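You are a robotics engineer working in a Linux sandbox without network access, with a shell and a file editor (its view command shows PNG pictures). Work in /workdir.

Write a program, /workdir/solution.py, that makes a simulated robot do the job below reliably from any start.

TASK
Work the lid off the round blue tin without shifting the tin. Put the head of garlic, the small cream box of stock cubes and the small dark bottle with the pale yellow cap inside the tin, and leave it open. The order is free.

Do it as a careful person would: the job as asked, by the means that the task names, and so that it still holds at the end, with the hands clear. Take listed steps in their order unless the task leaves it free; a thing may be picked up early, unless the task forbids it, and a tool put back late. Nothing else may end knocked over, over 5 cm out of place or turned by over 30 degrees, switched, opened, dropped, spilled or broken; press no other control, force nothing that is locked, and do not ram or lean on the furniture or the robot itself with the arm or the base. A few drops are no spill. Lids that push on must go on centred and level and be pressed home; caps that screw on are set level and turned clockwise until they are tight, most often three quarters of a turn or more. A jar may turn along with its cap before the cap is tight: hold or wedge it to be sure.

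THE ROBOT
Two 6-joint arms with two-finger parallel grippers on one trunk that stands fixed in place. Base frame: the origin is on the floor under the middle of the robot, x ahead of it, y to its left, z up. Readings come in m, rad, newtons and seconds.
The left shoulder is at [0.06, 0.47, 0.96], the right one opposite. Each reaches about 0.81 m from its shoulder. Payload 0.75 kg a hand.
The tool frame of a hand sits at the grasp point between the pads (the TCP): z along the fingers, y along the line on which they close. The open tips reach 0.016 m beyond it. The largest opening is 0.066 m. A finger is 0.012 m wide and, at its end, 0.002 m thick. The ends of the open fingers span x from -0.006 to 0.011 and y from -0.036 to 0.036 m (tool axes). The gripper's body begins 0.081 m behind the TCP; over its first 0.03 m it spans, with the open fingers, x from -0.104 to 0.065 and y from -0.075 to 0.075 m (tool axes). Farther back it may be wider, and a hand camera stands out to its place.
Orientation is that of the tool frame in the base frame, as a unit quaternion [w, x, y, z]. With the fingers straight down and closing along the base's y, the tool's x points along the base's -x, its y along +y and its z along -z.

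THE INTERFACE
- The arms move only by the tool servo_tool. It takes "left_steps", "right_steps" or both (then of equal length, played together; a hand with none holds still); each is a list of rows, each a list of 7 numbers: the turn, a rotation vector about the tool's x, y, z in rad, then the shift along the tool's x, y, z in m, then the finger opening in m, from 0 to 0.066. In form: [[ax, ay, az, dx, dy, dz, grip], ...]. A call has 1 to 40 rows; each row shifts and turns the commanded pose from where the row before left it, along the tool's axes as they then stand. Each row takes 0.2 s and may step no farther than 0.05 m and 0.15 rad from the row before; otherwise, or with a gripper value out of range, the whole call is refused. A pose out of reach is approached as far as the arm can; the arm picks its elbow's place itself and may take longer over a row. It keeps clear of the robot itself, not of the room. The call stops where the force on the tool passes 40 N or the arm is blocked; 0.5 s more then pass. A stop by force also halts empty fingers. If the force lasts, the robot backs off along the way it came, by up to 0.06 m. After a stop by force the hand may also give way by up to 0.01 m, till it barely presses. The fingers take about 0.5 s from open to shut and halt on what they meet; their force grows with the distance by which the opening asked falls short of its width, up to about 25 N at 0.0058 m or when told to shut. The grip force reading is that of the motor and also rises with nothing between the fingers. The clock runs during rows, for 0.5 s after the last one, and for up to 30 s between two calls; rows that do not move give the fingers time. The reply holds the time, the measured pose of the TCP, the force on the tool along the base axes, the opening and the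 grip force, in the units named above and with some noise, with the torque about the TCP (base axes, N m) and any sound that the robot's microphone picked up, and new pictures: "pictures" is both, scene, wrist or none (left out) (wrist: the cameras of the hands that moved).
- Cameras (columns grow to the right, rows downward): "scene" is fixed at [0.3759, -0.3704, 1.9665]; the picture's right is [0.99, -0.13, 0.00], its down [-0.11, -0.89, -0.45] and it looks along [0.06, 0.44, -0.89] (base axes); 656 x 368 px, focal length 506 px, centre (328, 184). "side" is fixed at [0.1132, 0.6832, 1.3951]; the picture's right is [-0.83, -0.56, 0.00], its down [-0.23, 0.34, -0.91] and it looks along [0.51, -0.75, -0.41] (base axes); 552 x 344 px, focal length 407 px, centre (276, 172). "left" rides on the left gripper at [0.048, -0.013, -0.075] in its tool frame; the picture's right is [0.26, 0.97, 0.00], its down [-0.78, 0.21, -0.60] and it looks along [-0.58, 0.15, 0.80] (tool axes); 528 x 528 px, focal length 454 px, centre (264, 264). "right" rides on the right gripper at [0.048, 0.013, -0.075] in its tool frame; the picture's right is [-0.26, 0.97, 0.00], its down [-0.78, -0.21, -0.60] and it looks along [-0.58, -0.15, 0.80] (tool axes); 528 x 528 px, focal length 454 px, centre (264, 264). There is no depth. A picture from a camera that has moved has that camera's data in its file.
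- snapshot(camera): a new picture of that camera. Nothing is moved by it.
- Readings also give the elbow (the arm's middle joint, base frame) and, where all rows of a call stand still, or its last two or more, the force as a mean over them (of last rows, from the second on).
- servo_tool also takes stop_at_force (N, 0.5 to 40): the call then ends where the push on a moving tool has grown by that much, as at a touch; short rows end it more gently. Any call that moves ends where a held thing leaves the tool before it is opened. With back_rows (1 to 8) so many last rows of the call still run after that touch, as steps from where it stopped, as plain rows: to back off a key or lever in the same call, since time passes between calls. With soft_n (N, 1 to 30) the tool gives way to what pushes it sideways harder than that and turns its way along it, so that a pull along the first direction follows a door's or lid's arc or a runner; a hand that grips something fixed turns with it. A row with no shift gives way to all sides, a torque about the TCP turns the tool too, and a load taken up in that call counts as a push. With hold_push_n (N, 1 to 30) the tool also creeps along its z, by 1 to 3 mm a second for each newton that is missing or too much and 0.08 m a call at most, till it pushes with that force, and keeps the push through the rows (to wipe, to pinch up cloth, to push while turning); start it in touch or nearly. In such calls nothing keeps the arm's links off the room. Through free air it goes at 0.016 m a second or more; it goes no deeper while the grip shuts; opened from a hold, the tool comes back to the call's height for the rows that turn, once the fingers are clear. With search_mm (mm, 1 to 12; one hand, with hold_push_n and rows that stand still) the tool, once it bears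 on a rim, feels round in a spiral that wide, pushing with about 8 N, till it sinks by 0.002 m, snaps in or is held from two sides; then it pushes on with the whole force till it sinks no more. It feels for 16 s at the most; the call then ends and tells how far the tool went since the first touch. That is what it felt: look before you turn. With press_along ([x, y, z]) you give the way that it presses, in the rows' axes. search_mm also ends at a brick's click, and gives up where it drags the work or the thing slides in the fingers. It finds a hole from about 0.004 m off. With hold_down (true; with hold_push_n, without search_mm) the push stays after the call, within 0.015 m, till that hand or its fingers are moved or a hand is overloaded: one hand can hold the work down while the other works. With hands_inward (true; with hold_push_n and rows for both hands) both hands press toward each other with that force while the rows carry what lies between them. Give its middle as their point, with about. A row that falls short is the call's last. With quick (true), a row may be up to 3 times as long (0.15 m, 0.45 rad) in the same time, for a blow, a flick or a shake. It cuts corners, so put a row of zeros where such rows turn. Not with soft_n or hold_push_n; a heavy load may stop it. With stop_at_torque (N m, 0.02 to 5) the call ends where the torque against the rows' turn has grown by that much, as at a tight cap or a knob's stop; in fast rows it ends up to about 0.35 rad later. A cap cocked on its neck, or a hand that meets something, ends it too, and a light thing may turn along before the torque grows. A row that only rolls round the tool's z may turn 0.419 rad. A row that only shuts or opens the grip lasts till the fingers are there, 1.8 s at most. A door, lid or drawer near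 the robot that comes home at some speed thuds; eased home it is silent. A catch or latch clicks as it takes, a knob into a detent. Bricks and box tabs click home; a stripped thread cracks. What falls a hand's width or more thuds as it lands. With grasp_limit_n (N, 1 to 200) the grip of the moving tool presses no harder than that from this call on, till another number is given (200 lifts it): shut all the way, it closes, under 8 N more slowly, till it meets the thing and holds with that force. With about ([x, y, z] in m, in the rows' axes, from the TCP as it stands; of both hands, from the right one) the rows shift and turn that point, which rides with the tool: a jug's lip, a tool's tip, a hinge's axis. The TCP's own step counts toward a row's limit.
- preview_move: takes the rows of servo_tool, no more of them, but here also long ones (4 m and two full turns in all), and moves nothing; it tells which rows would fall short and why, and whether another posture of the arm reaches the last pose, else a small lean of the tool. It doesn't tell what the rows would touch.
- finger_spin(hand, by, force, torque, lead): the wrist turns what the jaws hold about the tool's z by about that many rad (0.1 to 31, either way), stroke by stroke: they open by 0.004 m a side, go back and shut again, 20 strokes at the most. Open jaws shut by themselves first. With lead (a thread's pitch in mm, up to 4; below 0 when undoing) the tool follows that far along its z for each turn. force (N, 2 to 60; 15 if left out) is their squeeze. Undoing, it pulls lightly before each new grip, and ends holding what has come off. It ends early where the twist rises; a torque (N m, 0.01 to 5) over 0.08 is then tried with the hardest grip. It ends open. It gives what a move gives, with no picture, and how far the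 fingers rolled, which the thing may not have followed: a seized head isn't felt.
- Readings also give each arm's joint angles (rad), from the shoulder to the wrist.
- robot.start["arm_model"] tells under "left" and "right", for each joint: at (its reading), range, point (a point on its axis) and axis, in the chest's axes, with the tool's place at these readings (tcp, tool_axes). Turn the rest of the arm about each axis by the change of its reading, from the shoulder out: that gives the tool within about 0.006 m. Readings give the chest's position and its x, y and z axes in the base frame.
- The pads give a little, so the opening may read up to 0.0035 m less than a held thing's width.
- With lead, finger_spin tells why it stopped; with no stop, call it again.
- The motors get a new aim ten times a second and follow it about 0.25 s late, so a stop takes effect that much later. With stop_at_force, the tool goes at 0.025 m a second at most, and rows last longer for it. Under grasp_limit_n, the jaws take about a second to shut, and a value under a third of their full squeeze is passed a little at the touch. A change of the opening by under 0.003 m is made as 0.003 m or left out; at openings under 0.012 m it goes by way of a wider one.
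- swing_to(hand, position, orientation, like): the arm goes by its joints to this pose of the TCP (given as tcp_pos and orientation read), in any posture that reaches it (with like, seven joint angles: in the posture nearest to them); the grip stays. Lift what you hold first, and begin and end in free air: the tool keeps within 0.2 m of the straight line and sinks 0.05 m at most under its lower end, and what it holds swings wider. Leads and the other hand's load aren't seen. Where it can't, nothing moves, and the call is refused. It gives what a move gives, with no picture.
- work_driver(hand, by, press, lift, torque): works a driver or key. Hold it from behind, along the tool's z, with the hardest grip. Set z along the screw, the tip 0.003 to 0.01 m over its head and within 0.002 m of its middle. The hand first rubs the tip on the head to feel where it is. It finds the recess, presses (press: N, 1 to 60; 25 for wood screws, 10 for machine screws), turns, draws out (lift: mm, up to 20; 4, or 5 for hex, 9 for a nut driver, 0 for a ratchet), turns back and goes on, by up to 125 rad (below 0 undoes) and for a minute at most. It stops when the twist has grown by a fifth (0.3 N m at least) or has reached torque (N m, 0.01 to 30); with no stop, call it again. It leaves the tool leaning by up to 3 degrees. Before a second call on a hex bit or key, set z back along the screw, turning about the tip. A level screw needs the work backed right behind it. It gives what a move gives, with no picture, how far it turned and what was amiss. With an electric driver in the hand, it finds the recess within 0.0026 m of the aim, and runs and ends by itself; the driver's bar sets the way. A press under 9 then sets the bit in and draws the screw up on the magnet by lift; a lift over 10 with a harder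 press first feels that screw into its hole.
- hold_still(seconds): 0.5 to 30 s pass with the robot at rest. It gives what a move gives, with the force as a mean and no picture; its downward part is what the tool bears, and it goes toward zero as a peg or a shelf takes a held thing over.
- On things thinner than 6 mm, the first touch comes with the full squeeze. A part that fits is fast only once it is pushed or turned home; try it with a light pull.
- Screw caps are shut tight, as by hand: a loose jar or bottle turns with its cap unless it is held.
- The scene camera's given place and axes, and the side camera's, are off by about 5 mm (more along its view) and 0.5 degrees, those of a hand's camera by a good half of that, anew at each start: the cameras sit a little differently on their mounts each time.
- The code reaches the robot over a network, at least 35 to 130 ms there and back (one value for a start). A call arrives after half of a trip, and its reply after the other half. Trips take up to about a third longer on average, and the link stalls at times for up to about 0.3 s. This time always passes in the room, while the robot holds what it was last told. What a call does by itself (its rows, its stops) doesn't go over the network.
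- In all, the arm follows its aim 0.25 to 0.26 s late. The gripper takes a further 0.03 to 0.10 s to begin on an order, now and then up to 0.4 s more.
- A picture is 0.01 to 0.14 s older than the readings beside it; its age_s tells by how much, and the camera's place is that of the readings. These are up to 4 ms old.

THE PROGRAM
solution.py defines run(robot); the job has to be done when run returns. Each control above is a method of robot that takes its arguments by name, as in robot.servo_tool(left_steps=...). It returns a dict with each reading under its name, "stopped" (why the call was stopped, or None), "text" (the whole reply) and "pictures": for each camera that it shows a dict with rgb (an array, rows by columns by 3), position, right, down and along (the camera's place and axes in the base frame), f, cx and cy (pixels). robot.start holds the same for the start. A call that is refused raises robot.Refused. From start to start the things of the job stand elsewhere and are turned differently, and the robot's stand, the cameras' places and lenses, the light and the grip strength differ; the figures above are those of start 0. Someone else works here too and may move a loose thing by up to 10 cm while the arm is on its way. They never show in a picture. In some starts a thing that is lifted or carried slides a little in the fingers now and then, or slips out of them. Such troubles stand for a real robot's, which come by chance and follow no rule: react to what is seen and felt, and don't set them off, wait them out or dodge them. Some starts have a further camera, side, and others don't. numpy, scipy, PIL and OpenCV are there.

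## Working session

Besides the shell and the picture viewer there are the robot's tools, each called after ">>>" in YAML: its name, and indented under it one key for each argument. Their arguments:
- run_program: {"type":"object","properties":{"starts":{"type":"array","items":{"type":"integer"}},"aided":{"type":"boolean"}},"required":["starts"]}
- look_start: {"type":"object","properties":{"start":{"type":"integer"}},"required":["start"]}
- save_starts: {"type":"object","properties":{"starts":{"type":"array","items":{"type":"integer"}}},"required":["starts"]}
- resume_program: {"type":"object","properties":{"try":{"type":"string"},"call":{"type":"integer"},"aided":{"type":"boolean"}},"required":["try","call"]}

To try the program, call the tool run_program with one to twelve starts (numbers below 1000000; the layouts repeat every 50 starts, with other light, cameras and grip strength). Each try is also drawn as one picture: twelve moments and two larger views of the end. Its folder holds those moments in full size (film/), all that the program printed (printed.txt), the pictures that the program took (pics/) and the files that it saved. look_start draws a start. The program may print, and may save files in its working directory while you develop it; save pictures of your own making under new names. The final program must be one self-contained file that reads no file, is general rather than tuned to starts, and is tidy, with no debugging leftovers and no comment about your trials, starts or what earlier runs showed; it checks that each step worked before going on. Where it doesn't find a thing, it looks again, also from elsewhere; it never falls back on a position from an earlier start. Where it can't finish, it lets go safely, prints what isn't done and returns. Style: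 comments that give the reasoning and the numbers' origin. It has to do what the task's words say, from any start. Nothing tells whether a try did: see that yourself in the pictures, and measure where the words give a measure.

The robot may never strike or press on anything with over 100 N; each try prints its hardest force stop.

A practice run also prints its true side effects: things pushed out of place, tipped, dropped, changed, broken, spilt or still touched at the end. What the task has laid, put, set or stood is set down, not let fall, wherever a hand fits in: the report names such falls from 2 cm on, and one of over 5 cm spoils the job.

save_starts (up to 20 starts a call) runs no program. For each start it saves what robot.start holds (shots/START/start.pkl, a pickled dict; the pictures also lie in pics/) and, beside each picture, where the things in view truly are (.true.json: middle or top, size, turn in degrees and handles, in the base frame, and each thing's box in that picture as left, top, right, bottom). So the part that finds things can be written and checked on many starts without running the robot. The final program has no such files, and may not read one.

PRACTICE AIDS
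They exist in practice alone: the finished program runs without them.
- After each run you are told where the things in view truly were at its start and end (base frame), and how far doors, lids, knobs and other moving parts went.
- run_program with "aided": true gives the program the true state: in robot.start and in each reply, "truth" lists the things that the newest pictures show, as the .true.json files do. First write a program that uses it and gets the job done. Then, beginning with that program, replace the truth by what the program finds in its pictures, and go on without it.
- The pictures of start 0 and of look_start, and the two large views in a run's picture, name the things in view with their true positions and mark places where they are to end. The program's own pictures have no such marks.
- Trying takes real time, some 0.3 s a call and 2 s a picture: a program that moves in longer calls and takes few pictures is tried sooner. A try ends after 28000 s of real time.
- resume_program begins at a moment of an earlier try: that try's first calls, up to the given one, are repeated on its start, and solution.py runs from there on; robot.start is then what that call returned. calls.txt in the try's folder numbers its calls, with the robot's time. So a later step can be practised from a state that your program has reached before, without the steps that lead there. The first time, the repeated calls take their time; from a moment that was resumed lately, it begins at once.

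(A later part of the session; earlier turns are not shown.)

```bash
cd /workdir; ls -la . src dev dev/old; cat dev/build.sh; cat src/a_head.py src/b_arm.py
```

```text
.:
total 36
drwxr-xr-x  8 agent agent 4096 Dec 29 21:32 .
drwxr-xr-x 22 root  root  4096 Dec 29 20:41 ..
-rw-r--r--  1 agent agent    0 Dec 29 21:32 dbg.txt
drwxr-xr-x  3 agent agent 4096 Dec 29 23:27 dev
drwxr-xr-x  2 agent agent 4096 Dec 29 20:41 pics
drwxr-xr-x 40 agent agent 4096 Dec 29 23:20 runs
drwxr-xr-x 62 agent agent 4096 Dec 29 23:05 shots
-rw-r--r--  1 agent agent  608 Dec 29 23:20 solution.py
drwxr-xr-x  2 agent agent 4096 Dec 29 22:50 src
drwxr-xr-x  3 agent agent 4096 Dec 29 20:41 start0

dev:
total 212404
drwxr-xr-x 3 agent agent      4096 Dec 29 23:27 .
drwxr-xr-x 8 agent agent      4096 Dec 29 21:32 ..
-rw-r--r-- 1 agent agent     41635 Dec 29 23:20 aided_old.py
-rwxr-xr-x 1 agent agent       268 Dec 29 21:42 build.sh
-rw-r--r-- 1 agent agent      1836 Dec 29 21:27 cal.pkl
-rw-r--r-- 1 agent agent      2367 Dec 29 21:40 d2.py
-rw-r--r-- 1 agent agent       749 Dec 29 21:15 data.py
-rw-r--r-- 1 agent agent      4982 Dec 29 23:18 det.py
-rw-r--r-- 1 agent agent      1068 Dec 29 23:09 ds.py
-rw-r--r-- 1 agent agent      2166 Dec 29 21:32 hooks.py
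-rw-r--r-- 1 agent agent      2386 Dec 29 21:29 layouts.json
-rw-r--r-- 1 agent agent      4340 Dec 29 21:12 lib0.py
-rw-r--r-- 1 agent agent   1812438 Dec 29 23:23 m.png
-rw-r--r-- 1 agent agent   3889813 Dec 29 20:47 m1.png
-rw-r--r-- 1 agent agent   3138034 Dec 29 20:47 m2.png
-rw-r--r-- 1 agent agent   3035333 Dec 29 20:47 m3.png
-rw-r--r-- 1 agent agent      1253 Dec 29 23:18 mkset.py
-rw-r--r-- 1 agent agent       680 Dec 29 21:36 ml.py
-rw-r--r-- 1 agent agent       943 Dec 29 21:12 mont.py
-rw-r--r-- 1 agent agent       368 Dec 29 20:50 mp.py
drwxr-xr-x 2 agent agent      4096 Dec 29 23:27 old
-rw-r--r-- 1 agent agent 205031213 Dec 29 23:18 set.pkl
-rw-r--r-- 1 agent agent       361 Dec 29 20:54 t1.py
-rw-r--r-- 1 agent agent      1503 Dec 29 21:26 t10.py
-rw-r--r-- 1 agent agent      1188 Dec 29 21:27 t11.py
-rw-r--r-- 1 agent agent      1525 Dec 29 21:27 t12.py
-rw-r--r-- 1 agent agent      1202 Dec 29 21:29 t13.py
-rw-r--r-- 1 agent agent      1621 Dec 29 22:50 t14.py
-rw-r--r-- 1 agent agent       525 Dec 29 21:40 t15.py
-rw-r--r-- 1 agent agent       653 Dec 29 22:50 t16.py
-rw-r--r-- 1 agent agent       330 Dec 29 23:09 t17.py
-rw-r--r-- 1 agent agent       959 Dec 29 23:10 t18.py
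-rw-r--r-- 1 agent agent       891 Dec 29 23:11 t19.py
-rw-r--r-- 1 agent agent      1081 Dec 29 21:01 t2.py
-rw-r--r-- 1 agent agent       566 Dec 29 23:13 t20.py
-rw-r--r-- 1 agent agent      1641 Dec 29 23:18 t21.py
-rw-r--r-- 1 agent agent      1175 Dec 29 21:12 t3.py
-rw-r--r-- 1 agent agent       946 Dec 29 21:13 t4.py
-rw-r--r-- 1 agent agent      1912 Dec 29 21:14 t5.py
-rw-r--r-- 1 agent agent       868 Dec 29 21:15 t6.py
-rw-r--r-- 1 agent agent       904 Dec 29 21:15 t7.py
-rw-r--r-- 1 agent agent       597 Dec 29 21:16 t8.py
-rw-r--r-- 1 agent agent       433 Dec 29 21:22 t9.py
-rw-r--r-- 1 agent agent    360722 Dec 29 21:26 tinfits.pkl
-rw-r--r-- 1 agent agent      6254 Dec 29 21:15 vis.py
-rw-r--r-- 1 agent agent      2705 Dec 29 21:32 x_lid.py

dev/old:
total 60
drwxr-xr-x 2 agent agent  4096 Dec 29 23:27 .
drwxr-xr-x 3 agent agent  4096 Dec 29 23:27 ..
-rw-r--r-- 1 agent agent  1873 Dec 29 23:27 a_head.py
-rw-r--r-- 1 agent agent  9326 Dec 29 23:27 b_arm.py
-rw-r--r-- 1 agent agent  2998 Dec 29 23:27 c_things.py
-rw-r--r-- 1 agent agent 10600 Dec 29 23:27 c_vision.py
-rw-r--r-- 1 agent agent  6949 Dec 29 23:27 d_plan.py
-rw-r--r-- 1 agent agent  8941 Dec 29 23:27 e_job.py

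src:
total 76
drwxr-xr-x 2 agent agent  4096 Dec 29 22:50 .
drwxr-xr-x 8 agent agent  4096 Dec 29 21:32 ..
-rw-r--r-- 1 agent agent  1878 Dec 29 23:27 a_head.py
-rw-r--r-- 1 agent agent 11091 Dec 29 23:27 b_arm.py
-rw-r--r-- 1 agent agent 13590 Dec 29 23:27 c_things.py
-rw-r--r-- 1 agent agent 12532 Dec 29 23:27 c_vision.py
-rw-r--r-- 1 agent agent  6949 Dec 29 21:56 d_plan.py
-rw-r--r-- 1 agent agent  8941 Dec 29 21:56 e_job.py
#!/bin/bash
cd /workdir
cat src/a_head.py src/b_arm.py src/c_vision.py src/c_things.py src/d_plan.py src/e_job.py > solution.py
[ "$1" = final ] || cat dev/hooks.py >> solution.py
(cd /tmp && python -c "exec(open('/workdir/solution.py').read())") && wc -l solution.py
"""Open the round blue tin and put the garlic, the stock cubes and the small bottle into it."""

import cv2
import numpy as np
from scipy.optimize import least_squares
from scipy.spatial.transform import Rotation

# Sizes in metres, measured on the counter and on the things themselves.
COUNTER = 0.91
TIN_RADIUS, RIM, TIN_FLOOR = 0.098, 0.995, 0.914
LID_RADIUS, LID_TOP, LID_SKIRT = 0.1003, 0.995, 0.014
KNOB_HEIGHT = 0.015
OPEN = 0.066
UP = np.array([0.0, 0.0, 1.0])


class Trouble(Exception):
    """A step did not work; the text says what was seen or felt."""


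def turn(vector):
    """The rotation matrix of a rotation vector, or of each in an array of them."""
    vector = np.array(vector, float)
    return Rotation.from_rotvec(vector.reshape(-1, 3)).as_matrix().reshape(vector.shape + (3,))


def turn_between(a, b):
    """The rotation vector, in base axes, that takes orientation a to b."""
    return Rotation.from_matrix(b @ a.T).as_rotvec()


def about(axis, angle):
    """Turns about a base axis (0, 1, 2 for x, y, z) by one angle or by an array of them."""
    return turn(np.multiply.outer(angle, np.eye(3)[axis]))


def tool_axes(heading, tilt, roll=0.0):
    """Fingers down but swung forward by tilt toward heading; unrolled, the camera is behind."""
    return about(2, heading) @ about(1, np.pi - tilt) @ about(2, roll)


def level(angle):
    return np.array([np.cos(angle), np.sin(angle), 0.0])


def at_height(point, z):
    return np.array([point[0], point[1], z])


def apart(a, b):
    """Distance as seen from above."""
    return np.linalg.norm(np.asarray(a)[..., :2] - np.asarray(b)[..., :2], axis=-1)


def ramp(x, low, high):
    return np.clip((x - low) / (high - low), 0.0, 1.0)


def grid(*values):
    """All combinations of the values, as one flat array for each."""
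    return [v.ravel() for v in np.meshgrid(*values, indexing="ij")]


# ---------------------------------------------------------------------------------- the arms

# Link lengths and the kink of the upper arm follow from robot.start["arm_model"].
SHOULDER = {"left": np.array([0.06, 0.47, 0.96]), "right": np.array([0.06, -0.47, 0.96])}
SIGNS = {"left": np.array([-1, 1, 1, -1, 1, -1]), "right": np.ones(6)}
UPPER_ARM, FOREARM, HAND, KINK = 0.30594, 0.3, 0.1997, 0.1974
# The wrist's joints stay about 0.1 rad inside their ranges, which leaves room for the
# calibration and for the friction lead.
WRIST_BEND, WRIST_ROLL = 2.10, 2.9
# How far the wrist may get from the shoulder, and what that adds to a plan's cost. Toward
# full stretch (0.606) the joints' friction alone reads as nearly the 40 N that stop a move.
STRETCHES = ((0.580, 0.0), (0.590, 2.0), (0.597, 5.0))


def forward(side, q):
    """The TCP's position and axes for six joint angles."""
    swing = about(2, q[0])
    fore = swing @ about(1, q[1] + q[2])
    axes = fore @ about(2, q[3]) @ about(1, q[4]) @ about(2, q[5])
    elbow = SHOULDER[side] + swing @ about(1, q[1] + KINK)[:, 2] * UPPER_ARM
    return elbow + fore[:, 2] * FOREARM + axes[:, 2] * HAND, axes


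def inverse(side, pos, axes):
    """Joint angles (elbow up) and the wrist's distance, for one pose or an array of them."""
    wrist = pos - axes[..., 2] * HAND - SHOULDER[side]
    span = np.linalg.norm(wrist, axis=-1)
    cosine = np.minimum(span, 0.602) ** 2 - UPPER_ARM ** 2 - FOREARM ** 2
    bend = np.arccos(np.clip(cosine / (2 * UPPER_ARM * FOREARM), -1, 1))
    swing = np.arctan2(wrist[..., 1], wrist[..., 0])
    lift = (np.arctan2(np.hypot(wrist[..., 0], wrist[..., 1]), wrist[..., 2])
            - np.arctan2(FOREARM * np.sin(bend), UPPER_ARM + FOREARM * np.cos(bend)))
    rest = np.swapaxes(about(2, swing) @ about(1, lift + bend), -1, -2) @ axes
    q = np.stack([swing, lift - KINK, bend + KINK,
                  np.arctan2(rest[..., 1, 2], rest[..., 0, 2]),
                  np.arccos(np.clip(rest[..., 2, 2], -1, 1)),
                  np.arctan2(rest[..., 2, 1], -rest[..., 2, 0])], axis=-1)
    return q, span


def between(a, b, step, angle, roll=0.0):
    """Poses from a (left out) to b. The wrist goes straight, so it stays within reach. Of
    the turn, roll is made about the tool's own z and the rest by the shortest way."""
    swing = turn_between(a[1], b[1] @ about(2, -roll))
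    wrist_a, wrist_b = a[0] - a[1][:, 2] * HAND, b[0] - b[1][:, 2] * HAND
    whole = np.linalg.norm(swing + roll * a[1][:, 2])
    n = int(np.ceil(max(np.linalg.norm(b[0] - a[0]) / step, whole / angle, 1e-6)))
    part = np.arange(1, n + 1) / n
    axes = turn(part[:, None] * swing) @ a[1] @ about(2, part * roll)
    return list(zip(wrist_a + part[:, None] * (wrist_b - wrist_a) + axes[..., 2] * HAND, axes))


class Reach:
    """What an arm gets at, with its wrist no farther from the shoulder than stretch."""

    def __init__(self, arm, stretch=STRETCHES[0][0]):
        self.side, self.shift, self.stretch = arm.side, arm.shift, stretch
        self.shoulder = SHOULDER[arm.side] + arm.shift

    def heading(self, point):
        d = point - self.shoulder
        return np.arctan2(d[..., 1], d[..., 0])

    def covers(self, pos, axes):
        q, span = inverse(self.side, pos - self.shift, axes)
        return ((span <= self.stretch) & (q[..., 4] < WRIST_BEND)
                & (np.abs(q[..., [3, 5]]) < WRIST_ROLL).all(axis=-1))

    def lean(self, pos, axes):
        """Bring poses into reach by swinging the fingers away from the shoulder."""
        pos, axes = np.broadcast_arrays(np.asarray(pos)[..., None], axes)
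        pos, axes = pos[..., 0], axes.copy()
        out = np.cross(pos - self.shoulder, UP)
        out /= np.linalg.norm(out, axis=-1, keepdims=True)
        flat_pos, flat_out, flat = pos.reshape(-1, 3), out.reshape(-1, 3), axes.reshape(-1, 3, 3)
        left = np.arange(len(flat))
        for _ in range(30):
            left = left[~self.covers(flat_pos[left], flat[left])]
            if not len(left):
                break
            flat[left] = turn(0.03 * flat_out[left]) @ flat[left]
        return pos, axes

    def pull_in(self, pos, axes):
        """Bring poses into reach by moving them level toward the shoulder, then by leaning."""
        wrist = pos - axes[..., 2] * HAND - self.shoulder
        allowed = np.sqrt(np.maximum((self.stretch - 0.001) ** 2 - wrist[..., 2:] ** 2, 0.01))
        excess = 1 - allowed / np.linalg.norm(wrist[..., :2], axis=-1, keepdims=True)
        return self.lean(pos - np.maximum(excess, 0) * wrist * [1, 1, 0], axes)


class Arm:
    """One arm, moved and read in true coordinates.

    Two errors lie between a command and the fingertips. Friction makes each joint stop short
    of its aim, so commands lead the wanted path by that much. And the joints are read a few
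    degrees off, which calibrate() measures with the hand's camera.
    """

    def __init__(self, robot, side):
        self.robot, self.side = robot, side
        self.offset, self.shift, self.eye_error = np.zeros(6), np.zeros(3), np.zeros(3)
        self.opening, self.heard = OPEN, ""
        self.take(robot.start)
        self.start_anew()

    def take(self, reply):
        self.joints = np.delete(reply[self.side + "_joint angles"], 2) * SIGNS[self.side]
        self.width = reply[self.side + "_width"]
        lines = reply.get("text", "").splitlines()
        self.heard += " ".join(line for line in lines if line.startswith("heard"))

    def start_anew(self):
        """After a stop or a swing the robot's commanded pose is the measured one."""
        self.aim = forward(self.side, self.joints)
        self.way, self.trim = np.zeros(6), np.zeros(6)

    def pose(self):
        pos, axes = forward(self.side, self.joints + self.offset)
        return pos + self.shift, axes

    def solve(self, pos, axes):
        """The joint readings at which the hand truly has this pose."""
        return inverse(self.side, pos - self.shift, axes)[0] - self.offset

    def lag(self, q, way):
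        """Where the joints rest relative to their aim after moving the given ways (rad).

        Both parts were measured by moving each joint to and fro; the shoulder's grow with
        the reach, as its load does.
        """
        far = apart(forward(self.side, q)[0], SHOULDER[self.side]) - 0.36
        sag = np.array([0, 2 + 50 * far, 1 - 15 * far, 0, 2 + 15 * far, 0])
        friction = np.array([2.5, 15.5 + 21 * far, 8.5, 4, 4.5, 3])
        return (sag - way * friction) / 1000

    def rows(self, path):
        """The rows that take the hand along the path; the aim moves on with them."""
        rows, q = [], self.joints
        for pose in path:
            goal = self.solve(*pose)
            goal[4] = min(goal[4], WRIST_BEND + 0.07)
            # A joint that has under 3 mrad to go is led only in part, so it does not hunt.
            self.way = np.clip(self.way + (goal - q) / 0.003, -1, 1)
            q = goal
            pos, axes = forward(self.side, q - self.lag(q, self.way))
            aim = pos - self.trim[:3], turn(-self.trim[3:]) @ axes
            for pos, axes in between(self.aim, aim, 0.045, 0.14):
                rows.append([*(self.aim[1].T @ turn_between(self.aim[1], axes)).tolist(),
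                             *(self.aim[1].T @ (pos - self.aim[0])).tolist(), self.opening])
                self.aim = pos, axes
        return rows + [[0.0] * 6 + [self.opening]]

    def send(self, rows, **options):
        """Play the rows. False after a force stop that stretch explains; Trouble after others."""
        for k in range(0, len(rows), 40):
            reply = self.robot.servo_tool(**{self.side + "_steps": rows[k:k + 40]}, **options)
            self.take(reply)
            stop = reply["stopped"] or ("out of reach" if "out of reach" in reply["text"] else "")
            if stop:
                self.start_anew()
                if "force" in stop and inverse(self.side, *self.aim)[1] > 0.555:
                    return False
                raise Trouble(f"the {self.side} arm stopped: {stop.split(';')[0]}")
        return True

    def follow(self, poses, step=0.03):
        """Go through the poses, by at most step (m) a row."""
        path = [self.pose()]
        for pose in poses:
            roll = self.solve(*pose)[5] - self.solve(*path[-1])[5]
            path += between(path[-1], pose, step, 0.1, roll)
        for _ in range(4):
            if self.send(self.rows(path[1:] or path)):
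                return
            pos, axes = self.pose()
            off = [np.linalg.norm(p - pos) + 0.1 * np.linalg.norm(a - axes) for p, a in path]
            path = path[np.argmin(off):]
        raise Trouble(f"the {self.side} arm keeps being stopped by force")

    def settle(self, pose, across=0.0015, up=0.0025):
        """Take out what is left of the error, in free air. Up and down the shoulder's friction
        is large, and steps under 2.5 mm do not move it. Free moves end within 1 cm, so a hand
        that stays higher than that rests on something and must not be pushed on."""
        for _ in range(2):
            miss = self.pose()[0] - pose[0]
            if miss[2] > 0.012 or (np.linalg.norm(miss[:2]) < across and abs(miss[2]) < up):
                break
            led = forward(self.side, self.joints - self.lag(self.joints, self.way))
            trim = np.r_[led[0] - self.aim[0], turn_between(self.aim[1], led[1])]
            self.trim = np.clip(trim, -0.02, 0.02)
            self.follow([pose])
        return self.pose()[0] - pose[0]

    def grip(self, opening, **options):
        self.opening = float(np.clip(opening, 0.0, OPEN))
        for _ in range(3):
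            if self.send([[0.0] * 6 + [self.opening]] * 2, **options):
                break

    def holds(self):
        """The thinnest thing of the job is 2 cm across, so empty jaws shut much farther."""
        return self.opening == 0 and self.width > 0.012

    def swing(self, pos, axes):
        """Go by the joints to a pose as it is read, and into the posture that inverse() has."""
        x, y, z, w = Rotation.from_matrix(axes).as_quat()
        like = np.insert(inverse(self.side, pos, axes)[0] * SIGNS[self.side], 2, 0.0)
        self.take(self.robot.swing_to(hand=self.side, position=pos.tolist(),
                                      orientation=[w, x, y, z], like=like.tolist()))
        self.start_anew()

    def look(self):
        """A picture from the hand, placed where the camera truly is."""
        view = View(self.robot.snapshot(camera=self.side)["pictures"][self.side])
        pos, axes = forward(self.side, self.joints)
        view.joints = self.joints
        view.mount = (view.eye - pos) @ axes, view.axes @ axes
        self.place(view)
        view.hide_fingers(self.width)
        return view

    def place(self, view):
        pos, axes = forward(self.side, view.joints + self.offset)
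        view.hand = pos + self.shift, axes
        view.eye = view.hand[0] + axes @ (view.mount[0] - self.eye_error)
        view.axes = view.mount[1] @ axes.T
```

```bash
cd /workdir; cat src/c_vision.py
```

```text
# ------------------------------------------------------------------------------ the pictures

# The outline of an open finger's end in tool axes, and the wider part behind it.
FINGER = np.array([[0.0168, 0.0572, -0.030], [0.0088, 0.0333, 0.016],
                   [-0.0014, 0.0333, 0.016], [-0.0175, 0.0377, -0.030]])
FINGER_ROOT = np.array([[0.026, 0.060, -0.050], [0.026, 0.039, -0.050],
                        [-0.030, 0.039, -0.058], [-0.030, 0.060, -0.058]])


def blur(image, sigma):
    return cv2.GaussianBlur(image, (0, 0), sigma)


class View:
    """A picture with its camera. Colours are kept as logarithms, so that shade only changes
    the light and a colour cast only adds a constant to the two tints."""

    def __init__(self, picture):
        self.rgb = picture["rgb"]
        self.eye = np.array(picture["position"], float)
        self.axes = np.array([picture["right"], picture["down"], picture["along"]], float)
        self.f = picture["f"]
        self.centre = np.array([picture["cx"], picture["cy"]]) - 0.5
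        self.smooth = blur(self.rgb.astype(np.float32), 0.8)
        logs = np.log(self.smooth + 6)
        self.red = logs[..., 0] - logs[..., 1]
        self.yellow = logs[..., 1] - logs[..., 2]
        self.warm = self.red + self.yellow
        # Light is counted from that of the beige counter, which fills much of any picture.
        beige = logs[..., 0][(self.warm > 0.1) & (self.warm < 0.5)]
        usual = float(np.percentile(beige if beige.size > 1000 else logs, 70))
        self.light = logs[..., 0] - usual
        self.white = logs[..., 2] - np.abs(self.yellow) - usual
        self.free = np.ones(self.light.shape, np.float32)

    def project(self, points):
        local = (np.asarray(points) - self.eye) @ self.axes.T
        return self.centre + self.f * local[..., :2] / np.maximum(local[..., 2:], 1e-3)

    def ray(self, pixels):
        d = (np.asarray(pixels, float) - self.centre) / self.f
        d = d @ self.axes[:2] + self.axes[2]
        return d / np.linalg.norm(d, axis=-1, keepdims=True)

    def on_level(self, pixels, z):
        d = self.ray(pixels)
        return self.eye + d * (z - self.eye[2]) / np.minimum(d[..., 2:], -1e-3)

    def sample(self, image, pixels):
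        """Values of an image at the pixels; zero outside the picture."""
        flat = np.asarray(pixels, np.float32).reshape(-1, 2)
        rows = np.pad(flat, ((0, -len(flat) % 1024), (0, 0))).reshape(-1, 1024, 2)
        values = cv2.remap(image, rows, None, cv2.INTER_LINEAR).ravel()
        return values[:len(flat)].reshape(pixels.shape[:-1])

    def at(self, image, points):
        """Values of an image at points in space; NaN where they are out of sight."""
        pixels = self.project(points)
        return np.where(self.sample(self.free, pixels) > 0.99, self.sample(image, pixels), np.nan)

    def halo(self, centres, radius, count=12):
        """A ring round each centre, square to the line of sight: the outline of a ball."""
        sight = centres - self.eye
        across = np.cross(sight, self.axes[0])
        across /= np.linalg.norm(across, axis=-1, keepdims=True)
        other = np.cross(sight, across) / np.linalg.norm(sight, axis=-1, keepdims=True)
        a = np.arange(count)[:, None] * 2 * np.pi / count
        return centres[:, None] + radius * (np.cos(a) * across[:, None] + np.sin(a) * other[:, None])

    def hide(self, points, margin=2):
        hull = cv2.convexHull(np.clip(self.project(points), -4000, 4000).astype(np.int32))
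        cv2.fillConvexPoly(self.free, hull, 0)
        cv2.polylines(self.free, [hull], True, 0, 2 * margin + 1)

    def hide_fingers(self, width):
        self.free[:] = 1
        finger = np.vstack([FINGER, FINGER_ROOT]) + [0, (width - OPEN) / 2, 0]
        for side in (1, -1):
            self.hide(self.hand[0] + (finger * [1, side, 1]) @ self.hand[1].T)


def share(values, low, high):
    """How far the values have come from low to high, on average. Hidden ones count as 0.3."""
    return np.nan_to_num(ramp(values, low, high), nan=0.3).mean(axis=-1)


def rings(profile, n=48):
    """Points on a body of revolution, from its (radius, height) pairs."""
    a = np.arange(n) * 2 * np.pi / n
    return np.vstack([np.c_[r * np.cos(a), r * np.sin(a), np.full(n, z)] for r, z in profile])


def along_line(view, pos, axes, corners, spacing=4.0):
    """Evenly spread points on a line of the body, with their outward normals in the picture."""
    px = view.project(pos + corners @ axes.T)
    length = np.r_[0, np.cumsum(np.linalg.norm(np.diff(px, axis=0), axis=1))]
    count = int(np.clip(length[-1] / spacing, 24, 240))
    at = (np.arange(count) + 0.5) * length[-1] / count
    k = np.clip(np.searchsorted(length, at) - 1, 0, len(px) - 2)
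    part = ((at - length[k]) / (length[k + 1] - length[k] + 1e-9))[:, None]
    d = px[k + 1] - px[k]
    d /= np.linalg.norm(d, axis=1, keepdims=True) + 1e-9
    return corners[k] + part * (corners[k + 1] - corners[k]), np.c_[d[:, 1], -d[:, 0]]


def silhouette(body):
    """The outline of a convex body, as a function of the view and the body's pose."""
    def outline(view, pos, axes):
        px = view.project(pos + body @ axes.T).astype(np.float32)
        hull = cv2.convexHull(px, returnPoints=False).ravel()
        return along_line(view, pos, axes, body[np.r_[hull, hull[0]]])
    return outline


def finger_outline(view, pos, axes):
    parts = [along_line(view, pos, axes, line, 3) for line in (FINGER[::-1], FINGER * [1, -1, 1])]
    return np.vstack([p[0] for p in parts]), np.vstack([p[1] for p in parts])


def find_edges(view, feature, px, normals, reach):
    """Along each normal: how far off the steepest fall of the feature lies, and how deep it is."""
    side = int(np.clip(reach / 3, 2, 5))
    steps = np.arange(-reach - side, reach + side + 1)
    lines = px[:, None] + steps[None, :, None] * normals[:, None]
    kernel = np.r_[np.arange(1, side + 1), 0, -np.arange(side, 0, -1)].astype(np.float32)
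    kernel /= kernel[:side].sum()
    free = cv2.erode(view.sample(view.free, lines), np.ones((1, len(kernel))))[:, side:-side] > 0.99
    fall = cv2.filter2D(view.sample(feature, lines), -1, kernel[None])[:, side:-side] * free
    best = np.argmax(fall * (1 - 0.3 * (steps[side:-side] / reach) ** 2), axis=1)
    i, k = np.arange(len(px)), np.clip(best, 1, 2 * reach - 1)
    a, b, c = fall[i, k - 1], fall[i, k], fall[i, k + 1]
    fine = np.clip(0.5 * (a - c) / np.minimum(a - 2 * b + c, -1e-6), -1, 1)
    return k + fine - reach, fall[i, best], free[:, reach]


class Fit:
    """Moves an outline onto the edges of a feature image that is high inside the thing.

    spread says how far the pose may be off (three shifts, three turns); the search narrows
    through reaches (pixels); a fall of the feature by step counts as a full edge.
    """

    def __init__(self, view, feature, outline, pos, axes, spread, reaches, step=0.3):
        spread, x = np.asarray(spread, float), np.zeros(6)

        def pose(x):
            return pos + x[:3] * spread[:3], turn(x[3:] * spread[3:]) @ axes

        def pixels(x):
            p, r = pose(x)
            return view.project(p + points @ r.T)

        def across(x):
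            return (pixels(x) * normals).sum(axis=1)

        for reach in reaches:
            points, normals = outline(view, *pose(x))
            off, fall, seen = find_edges(view, feature, pixels(x), normals, reach)
            edges = pixels(x) + off[:, None] * normals
            goal, trust = across(x) + off, ramp(fall, 0.3 * step, step)
            for scale in np.geomspace(reach, max(1.0, reach / 6), 5):
                now = across(x)
                slope = np.stack([(across(x + 1e-3 * e) - now) / 1e-3 for e in np.eye(6)], axis=1)
                weight = trust / (1 + ((goal - now) / scale) ** 2) ** 2 / (2.0 + scale) ** 2
                x = x + np.linalg.solve(slope.T @ (slope * weight[:, None]) + np.eye(6),
                                        slope.T @ (weight * (goal - now)) - x)
        hit = trust * (np.abs(goal - across(x)) < 2.5) * seen
        self.pos, self.axes = pose(x)
        self.quality = hit.sum() / max(seen.sum(), 1)
        self.seen = seen.mean()
        self.edges = edges[hit > 0.2]


LID_OUTLINE = silhouette(rings([(LID_RADIUS, 0.0)], 96))
TIN_OUTLINE = silhouette(rings([(TIN_RADIUS, 0.0), (TIN_RADIUS, COUNTER - RIM)], 96))


def reaches_for(view, centre, distance):
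    """Search widths in pixels, from what the distance makes at the centre down to a few."""
    first = distance * view.f / np.linalg.norm(centre - view.eye)
    return np.geomspace(np.clip(first, 6, 70), 4, 6).round().astype(int).tolist() + [4]


def fit_lid(view, centre, spread=0.03, rise=0.03, tip=0.06):
    """The edge of the lid's top. The walls get less light and are under half as blue."""
    blue = view.smooth[..., 2] - view.smooth[..., 0]
    top = blue[(view.yellow < -0.35) & (view.free > 0)]
    feature = np.clip(blue / max(np.percentile(top, 70) if top.size else 0, 40), 0.15, 1.0)
    return Fit(view, feature.astype(np.float32), LID_OUTLINE, centre, np.eye(3),
               [spread, spread, rise, tip, tip, 0], reaches_for(view, centre, 1.4 * spread))


def fit_tin(view, centre):
    """The open tin's outline: blue outside and grey inside, it is colder than the counter."""
    return Fit(view, ramp(view.warm, 0.2, -0.1), TIN_OUTLINE, centre, np.eye(3),
               [0.01, 0.01, 0, 0, 0, 0], reaches_for(view, centre, 0.02))


def blueness(view, centres):
    """How much of a lid-sized disc round each centre has the lid's deep blue."""
    disc = np.asarray(centres)[..., None, :] + rings([(0.03, 0), (0.06, 0), (0.085, 0)], 12)
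    return share(-view.at(view.yellow, disc), 0.25, 0.4)


def find_lid(view, z):
    """The middle of the lid's top, taken to lie at height z; None if it is not in view."""
    x, y = grid(np.arange(0.25, 0.85, 0.01), np.arange(-0.7, 0.8, 0.01))
    centres = np.c_[x, y, np.full(len(x), z)]
    score = blueness(view, centres)
    if score.max() < 0.7:
        return None
    middle = centres[score > score.max() - 0.02].mean(axis=0)
    fit = fit_lid(view, middle, spread=0.02, rise=0.0, tip=0.0)
    return fit.pos if fit.quality > 0.4 else middle


def bare(view, points):
    """Whether the picture shows plain counter or steel at the points: no deep colour or dark."""
    plain = ((view.light > -1.3) & (np.abs(view.red - 0.04) < 0.16)
             & (np.abs(view.yellow - 0.07) < 0.18))
    return view.at(blur(plain.astype(np.float32), 2), points) > 0.5


def find_eye_error(views):
    """The camera sits up to 3 mm off its given place; the fingertips in its pictures show it."""
    found = []
    for view in views:
        view.free[:] = 1
        dark = 1 - ramp(np.log(view.smooth.max(axis=2) + 6), 4.1, 4.9)
        fit = Fit(view, dark, finger_outline, *view.hand, [0.004] * 3 + [0] * 3, (40, 30, 16, 8, 4))
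        if fit.quality > 0.6:
            found.append((fit.pos - view.hand[0]) @ view.hand[1])
    return np.median(found, axis=0) if found else np.zeros(3)


def calibrate(arm, views, centre):
    """Find the joint offsets with which all views show the lid level and at the given centre."""
    sights = []
    for view in views:
        fit = fit_lid(view, centre)
        if fit.quality > 0.45 and fit.seen > 0.4:
            sights.append((view, fit.edges))
    if len(sights) < 3:
        return False
    # Expected sizes: 2 to 3 degrees a joint, and the scene camera's error for the centre.
    spread = np.array([0.02, 0.015, 0.015, 0.045, 0.03, 0.045, 0.012, 0.012, 0.004])

    def misses(x):
        arm.offset, arm.shift = np.split(x * spread, [6])
        parts = [x]
        for view, edges in sights:
            arm.place(view)
            out = view.on_level(edges, centre[2]) - centre
            out /= np.linalg.norm(out, axis=1, keepdims=True)
            rim = centre + LID_RADIUS * out
            tangent = view.project(rim + 0.001 * np.cross(UP, out)) - view.project(rim)
            normal = tangent[:, ::-1] * [1, -1] / np.linalg.norm(tangent, axis=1, keepdims=True)
            # The points of one outline err together: a view counts as six of one pixel each.
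            parts.append(((edges - view.project(rim)) * normal).sum(axis=1) * np.sqrt(6 / len(edges)))
        return np.concatenate(parts)

    best = least_squares(misses, np.r_[arm.offset, arm.shift] / spread).x
    arm.miss = np.sqrt(np.sum(misses(best)[9:] ** 2) / (6 * len(sights)))
    return arm.miss < 4.0
```

```bash
cd /workdir; cat src/c_things.py
```

```text
# -------------------------------------------------------------------------------- the things

def placed(points, pos, heading):
    """Where points of a body lie, for each of an array of places and headings."""
    return pos[:, None] + np.asarray(points) @ np.swapaxes(about(2, heading), 1, 2)


def coloured(view, points, yellow, red, leeway):
    """Whether the points are well lit and have these tints, give or take a camera's cast."""
    off = np.abs(view.at(view.yellow, points) - yellow) + np.abs(view.at(view.red, points) - red)
    return share(off, leeway + 0.15, leeway) * share(view.at(view.light, points), -1.1, -0.7)


def on_counter(view, ring):
    """1 where most of the ring is beige counter, down to 0.5 where none of it is."""
    beige = np.minimum(view.at(view.warm, ring), 0.2 * view.at(view.light, ring) + 0.25)
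    return 0.5 + 0.5 * ramp(share(beige, 0.02, 0.1), 0.2, 0.7)


class Thing:
    """A thing in one of the ways that it can rest: how it looks, and how it is taken.

    match() scores places from 0 to 1 by comparing the picture just inside and just outside the
    outline that the thing would have there. grasps() lists poses of the hand with their costs.
    Its colours are those of the pictures, in the logarithms of View.
    """

    headings = (0.0,)                   # turns that match() has to be tried with
    depths = ((0.0, 0.0),)              # how much deeper the fingers may go, each with its cost
    tips, tip_cost = (0.0,), 0.0        # how far it may be tipped when set down (rad)
    asides = np.arange(-0.4, 0.41, 0.2)  # how far the hand may be turned in the tin (rad)
    hovers = (0.0,)                     # how far short of the floor, where the hand won't fit
    slot_cost, crowding = 15.0, 10.0    # costs a metre: off its slot, and toward the jars

    def __init__(self, pos, heading=0.0, score=0.0):
        self.pos, self.heading, self.score = np.array(pos, float), heading, score
        self.weight = np.zeros((2, 2))

    def merge(self, seen, view):
        """Take a sighting in. Across the view it is good to about a hundredth of the distance;
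        along it, an error in the camera's height counts the more the flatter the view is."""
        line = seen.pos - view.eye
        ahead = line[:2] / (np.linalg.norm(line[:2]) + 1e-9)
        across = 0.01 * np.linalg.norm(line)
        along = across + 0.005 * np.linalg.norm(line[:2]) / abs(line[2])
        weight = np.eye(2) / across ** 2 + np.outer(ahead, ahead) * (along ** -2 - across ** -2)
        self.weight += weight
        self.pos[:2] += np.linalg.solve(self.weight, weight @ (seen.pos - self.pos)[:2])
        self.heading = seen.heading

    def solid(self):
        return Solid(self.pos, self.radius, self.pos[2] + self.height)

    def held(self, pos, axes):
        """Its middle and its hull in the axes of a hand that shuts on it; the jaws centre it."""
        middle = ((self.pos - pos) @ axes) * [1, 0, 1]
        return middle, middle + self.hull @ about(2, self.heading).T @ axes


class Knob(Thing):
    """The lid's chrome knob. The lid's top is what it stands on."""

    height, width, squeeze, release = KNOB_HEIGHT, 0.020, 200, 0.05

    @classmethod
    def match(cls, view, pos, heading, inside):
        inner, outer = (view.at(view.yellow, view.halo(pos + 0.002 * UP, r)) for r in (0.006, 0.014))
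        return share(inner - outer, 0.1, 0.35)


class Garlic(Thing):
    height, radius, width, squeeze, release = 0.023, 0.025, 0.046, 14, 0.057
    hull = rings([(0.01, -0.023), (0.02, -0.016), (0.024, -0.004), (0.02, 0.009), (0.004, 0.023)], 10)
    openings, depths = ((OPEN, 0.0),), ((0.004, 0.0), (0.0, 1.0))
    slot, tilts = np.radians(240), np.arange(0.2, 0.95, 0.1)
    tips, tip_cost, hovers = np.arange(0.1, -0.55, -0.05), 0.5, (0.0, 0.005, 0.01, 0.015)

    @classmethod
    def match(cls, view, pos, heading, inside):
        """A plain pinkish ball: less yellow than the counter, redder and lighter than the tin."""
        core, inner, outer = (view.halo(pos, r) for r in (0.008, 0.0175, 0.028))

        def fall(image, a=inner, b=outer):
            return view.at(image, a) - view.at(image, b)

        if inside:
            edge = 0.5 * fall(view.red) + 0.2 * np.clip(fall(view.light), -0.3, 0.3)
        else:
            edge = 0.25 * np.clip(fall(view.light), 0.0, 0.2) - fall(view.yellow)
        uneven = np.abs(fall(view.warm, core, inner)) + 0.12 * np.abs(fall(view.light, core, inner))
        score = share(edge, 0.015, 0.07) * share(uneven, 0.13, 0.055)
        score *= coloured(view, core, 0.02, 0.05, 0.15)
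        return score if inside else score * on_counter(view, view.halo(pos, 0.042))

    def grasps(self, reach, tilt, depth):
        """Round its widest part, from any side."""
        aside, roll = grid(np.arange(-0.9, 0.91, 0.15), np.arange(-1.2, 1.21, 0.4))
        axes = tool_axes(reach.heading(self.pos) + aside, tilt, roll)
        pos = self.pos - 0.002 * UP - axes @ [0.002, 0, 0.009 - depth]
        return pos, axes, 0.5 * aside ** 2 + roll ** 2


class Bar(Thing):
    """A thing that is longer than it is wide, and is taken across from above."""

    tilts = np.arange(0.0, 0.85, 0.1)
    tips, tip_cost, hovers = (0.0, -0.07, 0.07, -0.14, 0.14), 5.0, (0.0, 0.005, 0.01, 0.015)

    def __init_subclass__(cls):
        cls.half = np.array(cls.half)
        cls.width, cls.height = 2 * cls.half[1], cls.half[2]
        cls.hull = np.array(grid([-1, -0.5, 0, 0.5, 1], [-1, 1], [-1, 0, 1])).T * cls.half
        # The jaws open less, at a cost, where a finger has to get in beside the tin.
        cls.openings = [(min(cls.width + spare, OPEN), cost)
                        for spare, cost in ((0.028, 0.0), (0.018, 1.0), (0.012, 3.0))]
        cls.release = min(cls.width + 0.012, OPEN)

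    def solid(self):
        return Solid(self.pos, 0.0, self.pos[2] + self.height, self.half[:2], self.heading)

    def grasps(self, reach, tilt, depth):
        flip, sway, ahead = grid([0, np.pi], np.arange(-0.4, 0.41, 0.05), [0, 0.008, -0.008, 0.016])
        heading = self.heading + flip
        axes = about(2, heading) @ about(0, sway) @ tool_axes(0.0, tilt)
        point = (self.pos + about(2, self.heading) @ self.handle() - depth * UP
                 + ahead[:, None] * about(2, heading)[..., 0])
        aside = 1 - np.cos(heading - reach.heading(self.pos))
        return point - axes @ [0.002, 0, 0.007], axes, 8 * np.abs(sway) + aside + 20 * np.abs(ahead)


class Box(Bar):
    half = 0.035, 0.015, 0.025
    headings = np.arange(0, np.pi, np.pi / 12)
    squeeze, depths = 12, ((0.008, 0.0), (0.0, 1.5))
    slot, slot_cost = np.radians(115), 40.0

    def handle(self):
        return (self.height - 0.008) * UP

    @classmethod
    def match(cls, view, pos, heading, inside):
        """The top face: a white oblong, with letters along its middle."""
        edge = np.array([[x, y, 1] for x in (-0.8, -0.4, 0, 0.4, 0.8) for y in (-1, 1)]
                        + [[x, y, 1] for x in (-1, 1) for y in (-0.6, 0, 0.6)])
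        inner, outer, far = (placed(edge * cls.half + out * np.trunc(edge) * [1, 1, 0], pos, heading)
                             for out in (-0.0035, 0.0035, 0.02))
        fall = view.at(view.white, inner) - view.at(view.white, outer)
        middle = placed([[x, 0, 1] * cls.half for x in np.linspace(-0.6, 0.6, 12)], pos, heading)
        letters = share(np.abs(np.diff(view.at(view.white, middle))), 0.02, 0.1)
        score = share(fall, 0.02, 0.2) * (0.7 + 0.3 * ramp(letters, 0.05, 0.4))
        score *= coloured(view, inner, 0.06, 0.05, 0.2)
        return score if inside else score * on_counter(view, far)


class FlatBox(Box):
    half = 0.035, 0.025, 0.015
    depths = ((0.002, 0.0),)


class TallBox(Box):
    half = 0.025, 0.015, 0.035


class Bottle(Thing):
    """Upright it is taken by its cap, which stays above the tin's rim when it is set down."""

    height, radius, width, squeeze, release = 0.055, 0.019, 0.021, 200, 0.042
    hull = rings([(0.019, z) for z in (-0.055, -0.035, -0.012, 0.015)] + [(0.0105, 0.055)], 10)
    openings = ((0.048, 0.0),)
    slot, tilts, crowding = 0.0, np.arange(0.3, 1.4, 0.05), 60.0
    tips, tip_cost = (0.0, -0.05, 0.05), 20.0

    @classmethod
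    def match(cls, view, pos, heading, inside):
        """A pale yellow cap over dark contents; close by and aslant also the label's edges."""
        cap, contents = pos + 0.049 * UP, pos + 0.018 * UP
        inner, outer = view.halo(cap, 0.0075), view.halo(cap, 0.015)
        capness = view.light + 1.5 * np.minimum(view.yellow, 0.4) - 2 * np.abs(view.red - 0.07)
        score = share(view.at(capness, inner) - view.at(capness, outer), 0.05, 0.3)
        score *= coloured(view, inner, 0.25, 0.07, 0.33)
        dark = view.at(view.light, view.halo(contents, 0.013))
        score *= ramp(share(view.at(view.light, inner) - dark, 0.3, 0.7), 0.1, 0.6)
        around = view.at(view.light, view.halo(contents, 0.025))
        score *= 0.4 + 0.6 * ramp(share(around - dark, 0.1, 0.5), 0.1, 0.6)

        toward = view.eye - pos
        facing = np.arctan2(toward[:, 1], toward[:, 0])

        def band(z):
            arc = [0.019 * level(a) + z * UP for a in np.linspace(-0.8, 0.8, 7)]
            return view.at(view.light, placed(arc, pos, facing))

        label = share(band(0.006) - band(0.014), 0.1, 0.6)
        if not inside:
            label = (label + share(band(-0.032) - band(-0.042), 0.1, 0.6)) / 2
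        shown = ramp(apart(view.eye, pos) / np.abs(toward[:, 2]), 0.25, 0.6) * (toward[:, 2] < 0.5)
        return score * (1 - 0.5 * shown * ramp(label, 0.7, 0.1))

    def grasps(self, reach, tilt, depth):
        aside = np.arange(-0.8, 0.81, 0.1)
        axes = tool_axes(reach.heading(self.pos) + aside, tilt)
        return self.pos + 0.046 * UP - axes @ [0.002, 0, 0.002], axes, 0.5 * aside ** 2


class LyingBottle(Bar):
    """The bottle after a fall. It is taken round its label and laid into the tin."""

    half = 0.055, 0.019, 0.019
    headings = np.arange(0, 2 * np.pi, np.pi / 12)
    squeeze, slot, slot_cost = 200, 0.0, 5.0
    asides = np.arange(-1.4, 1.41, 0.2)

    def handle(self):
        return np.array([-0.012, 0.0, 0.002])

    @classmethod
    def match(cls, view, pos, heading, inside):
        """From foot to cap: dark, light label, dark, and the pale yellow cap."""
        def across(x, z, y=(-0.008, -0.003, 0.003, 0.008)):
            return placed([[x, side, z] for side in y], pos, heading)

        def light(*where):
            return view.at(view.light, across(*where))

        foot, band = light(-0.045, 0.017), light(0.015, 0.017)
        beside = (-0.028, -0.025, 0.025, 0.028)
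        stripes = np.hstack([light(-0.032, 0.017) - foot, light(0.005, 0.017) - band,
                             light(-0.045, 0.0, beside) - foot, light(0.015, 0.0, beside) - band])
        cap = across(0.049, 0.007, (-0.005, -0.002, 0.002, 0.005))
        return (share(stripes, 0.15, 0.6) * share(view.at(view.light, cap) - band, 0.3, 0.7)
                * coloured(view, cap, 0.3, 0.07, 0.25))


# The box needs the most room and goes first. The bottle stands above the rim and goes last.
KINDS = {"box of stock cubes": (Box, FlatBox, TallBox),
         "head of garlic": (Garlic,),
         "small bottle": (Bottle, LyingBottle)}


def search(view, shape, around, radius, floor=COUNTER, count=4):
    """The places within radius that look most like the shape, best first."""
    inside = floor == TIN_FLOOR
    steps = np.arange(-radius, radius + 1e-6, 0.005 if radius > 0.02 else 0.003)
    dx, dy = grid(steps, steps)
    pos = at_height(around, floor + shape.height) + np.c_[dx, dy, 0 * dx]
    # Only what lies before the robot and within 0.8 m of a shoulder can be fetched.
    near = np.minimum(*(apart(pos, shoulder) for shoulder in SHOULDER.values())) < 0.8
    pos = pos[(np.hypot(dx, dy) <= radius) & (pos[:, 0] > 0.22) & near]
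    if not len(pos):
        return []
    scores = np.array([shape.match(view, pos, np.full(len(pos), heading), inside)
                       for heading in shape.headings])
    left, found = scores.max(axis=0), []
    fine = np.arange(-0.006, 0.0061, 0.0015)
    dx, dy, twist = grid(fine, fine, np.arange(-0.2, 0.21, 0.05) if len(scores) > 1 else [0.0])
    while len(found) < count and left.max() > 0.15:
        k = np.argmax(left)
        middle, heading = pos[k], shape.headings[np.argmax(scores[:, k])]
        left[apart(pos, middle) < 0.03] = 0
        # The score is flat within a few millimetres of the true place: take that flat's middle.
        for _ in range(2):
            trial = middle + np.c_[dx, dy, 0 * dx]
            score = shape.match(view, trial, heading + twist, inside)
            weight = np.exp((score - score.max()) / 0.04)
            middle = np.average(trial, axis=0, weights=weight)
            heading += np.average(twist, weights=weight)
        found.append(shape(middle, heading, score.max()))
    return sorted(found, key=lambda thing: -thing.score)


def find(view, name, around, radius, least, floor=COUNTER):
    """Sightings of a thing that score at least so much, in any way of resting, best first."""
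    usual, *fallen = KINDS[name]
    found = search(view, usual, around, radius, floor)
    if not found or found[0].score < 0.9:
        for shape in fallen:
            for thing in search(view, shape, around, radius, floor):
                thing.score -= 0.05
                found.append(thing)
    return sorted((thing for thing in found if thing.score >= least), key=lambda t: -t.score)
```

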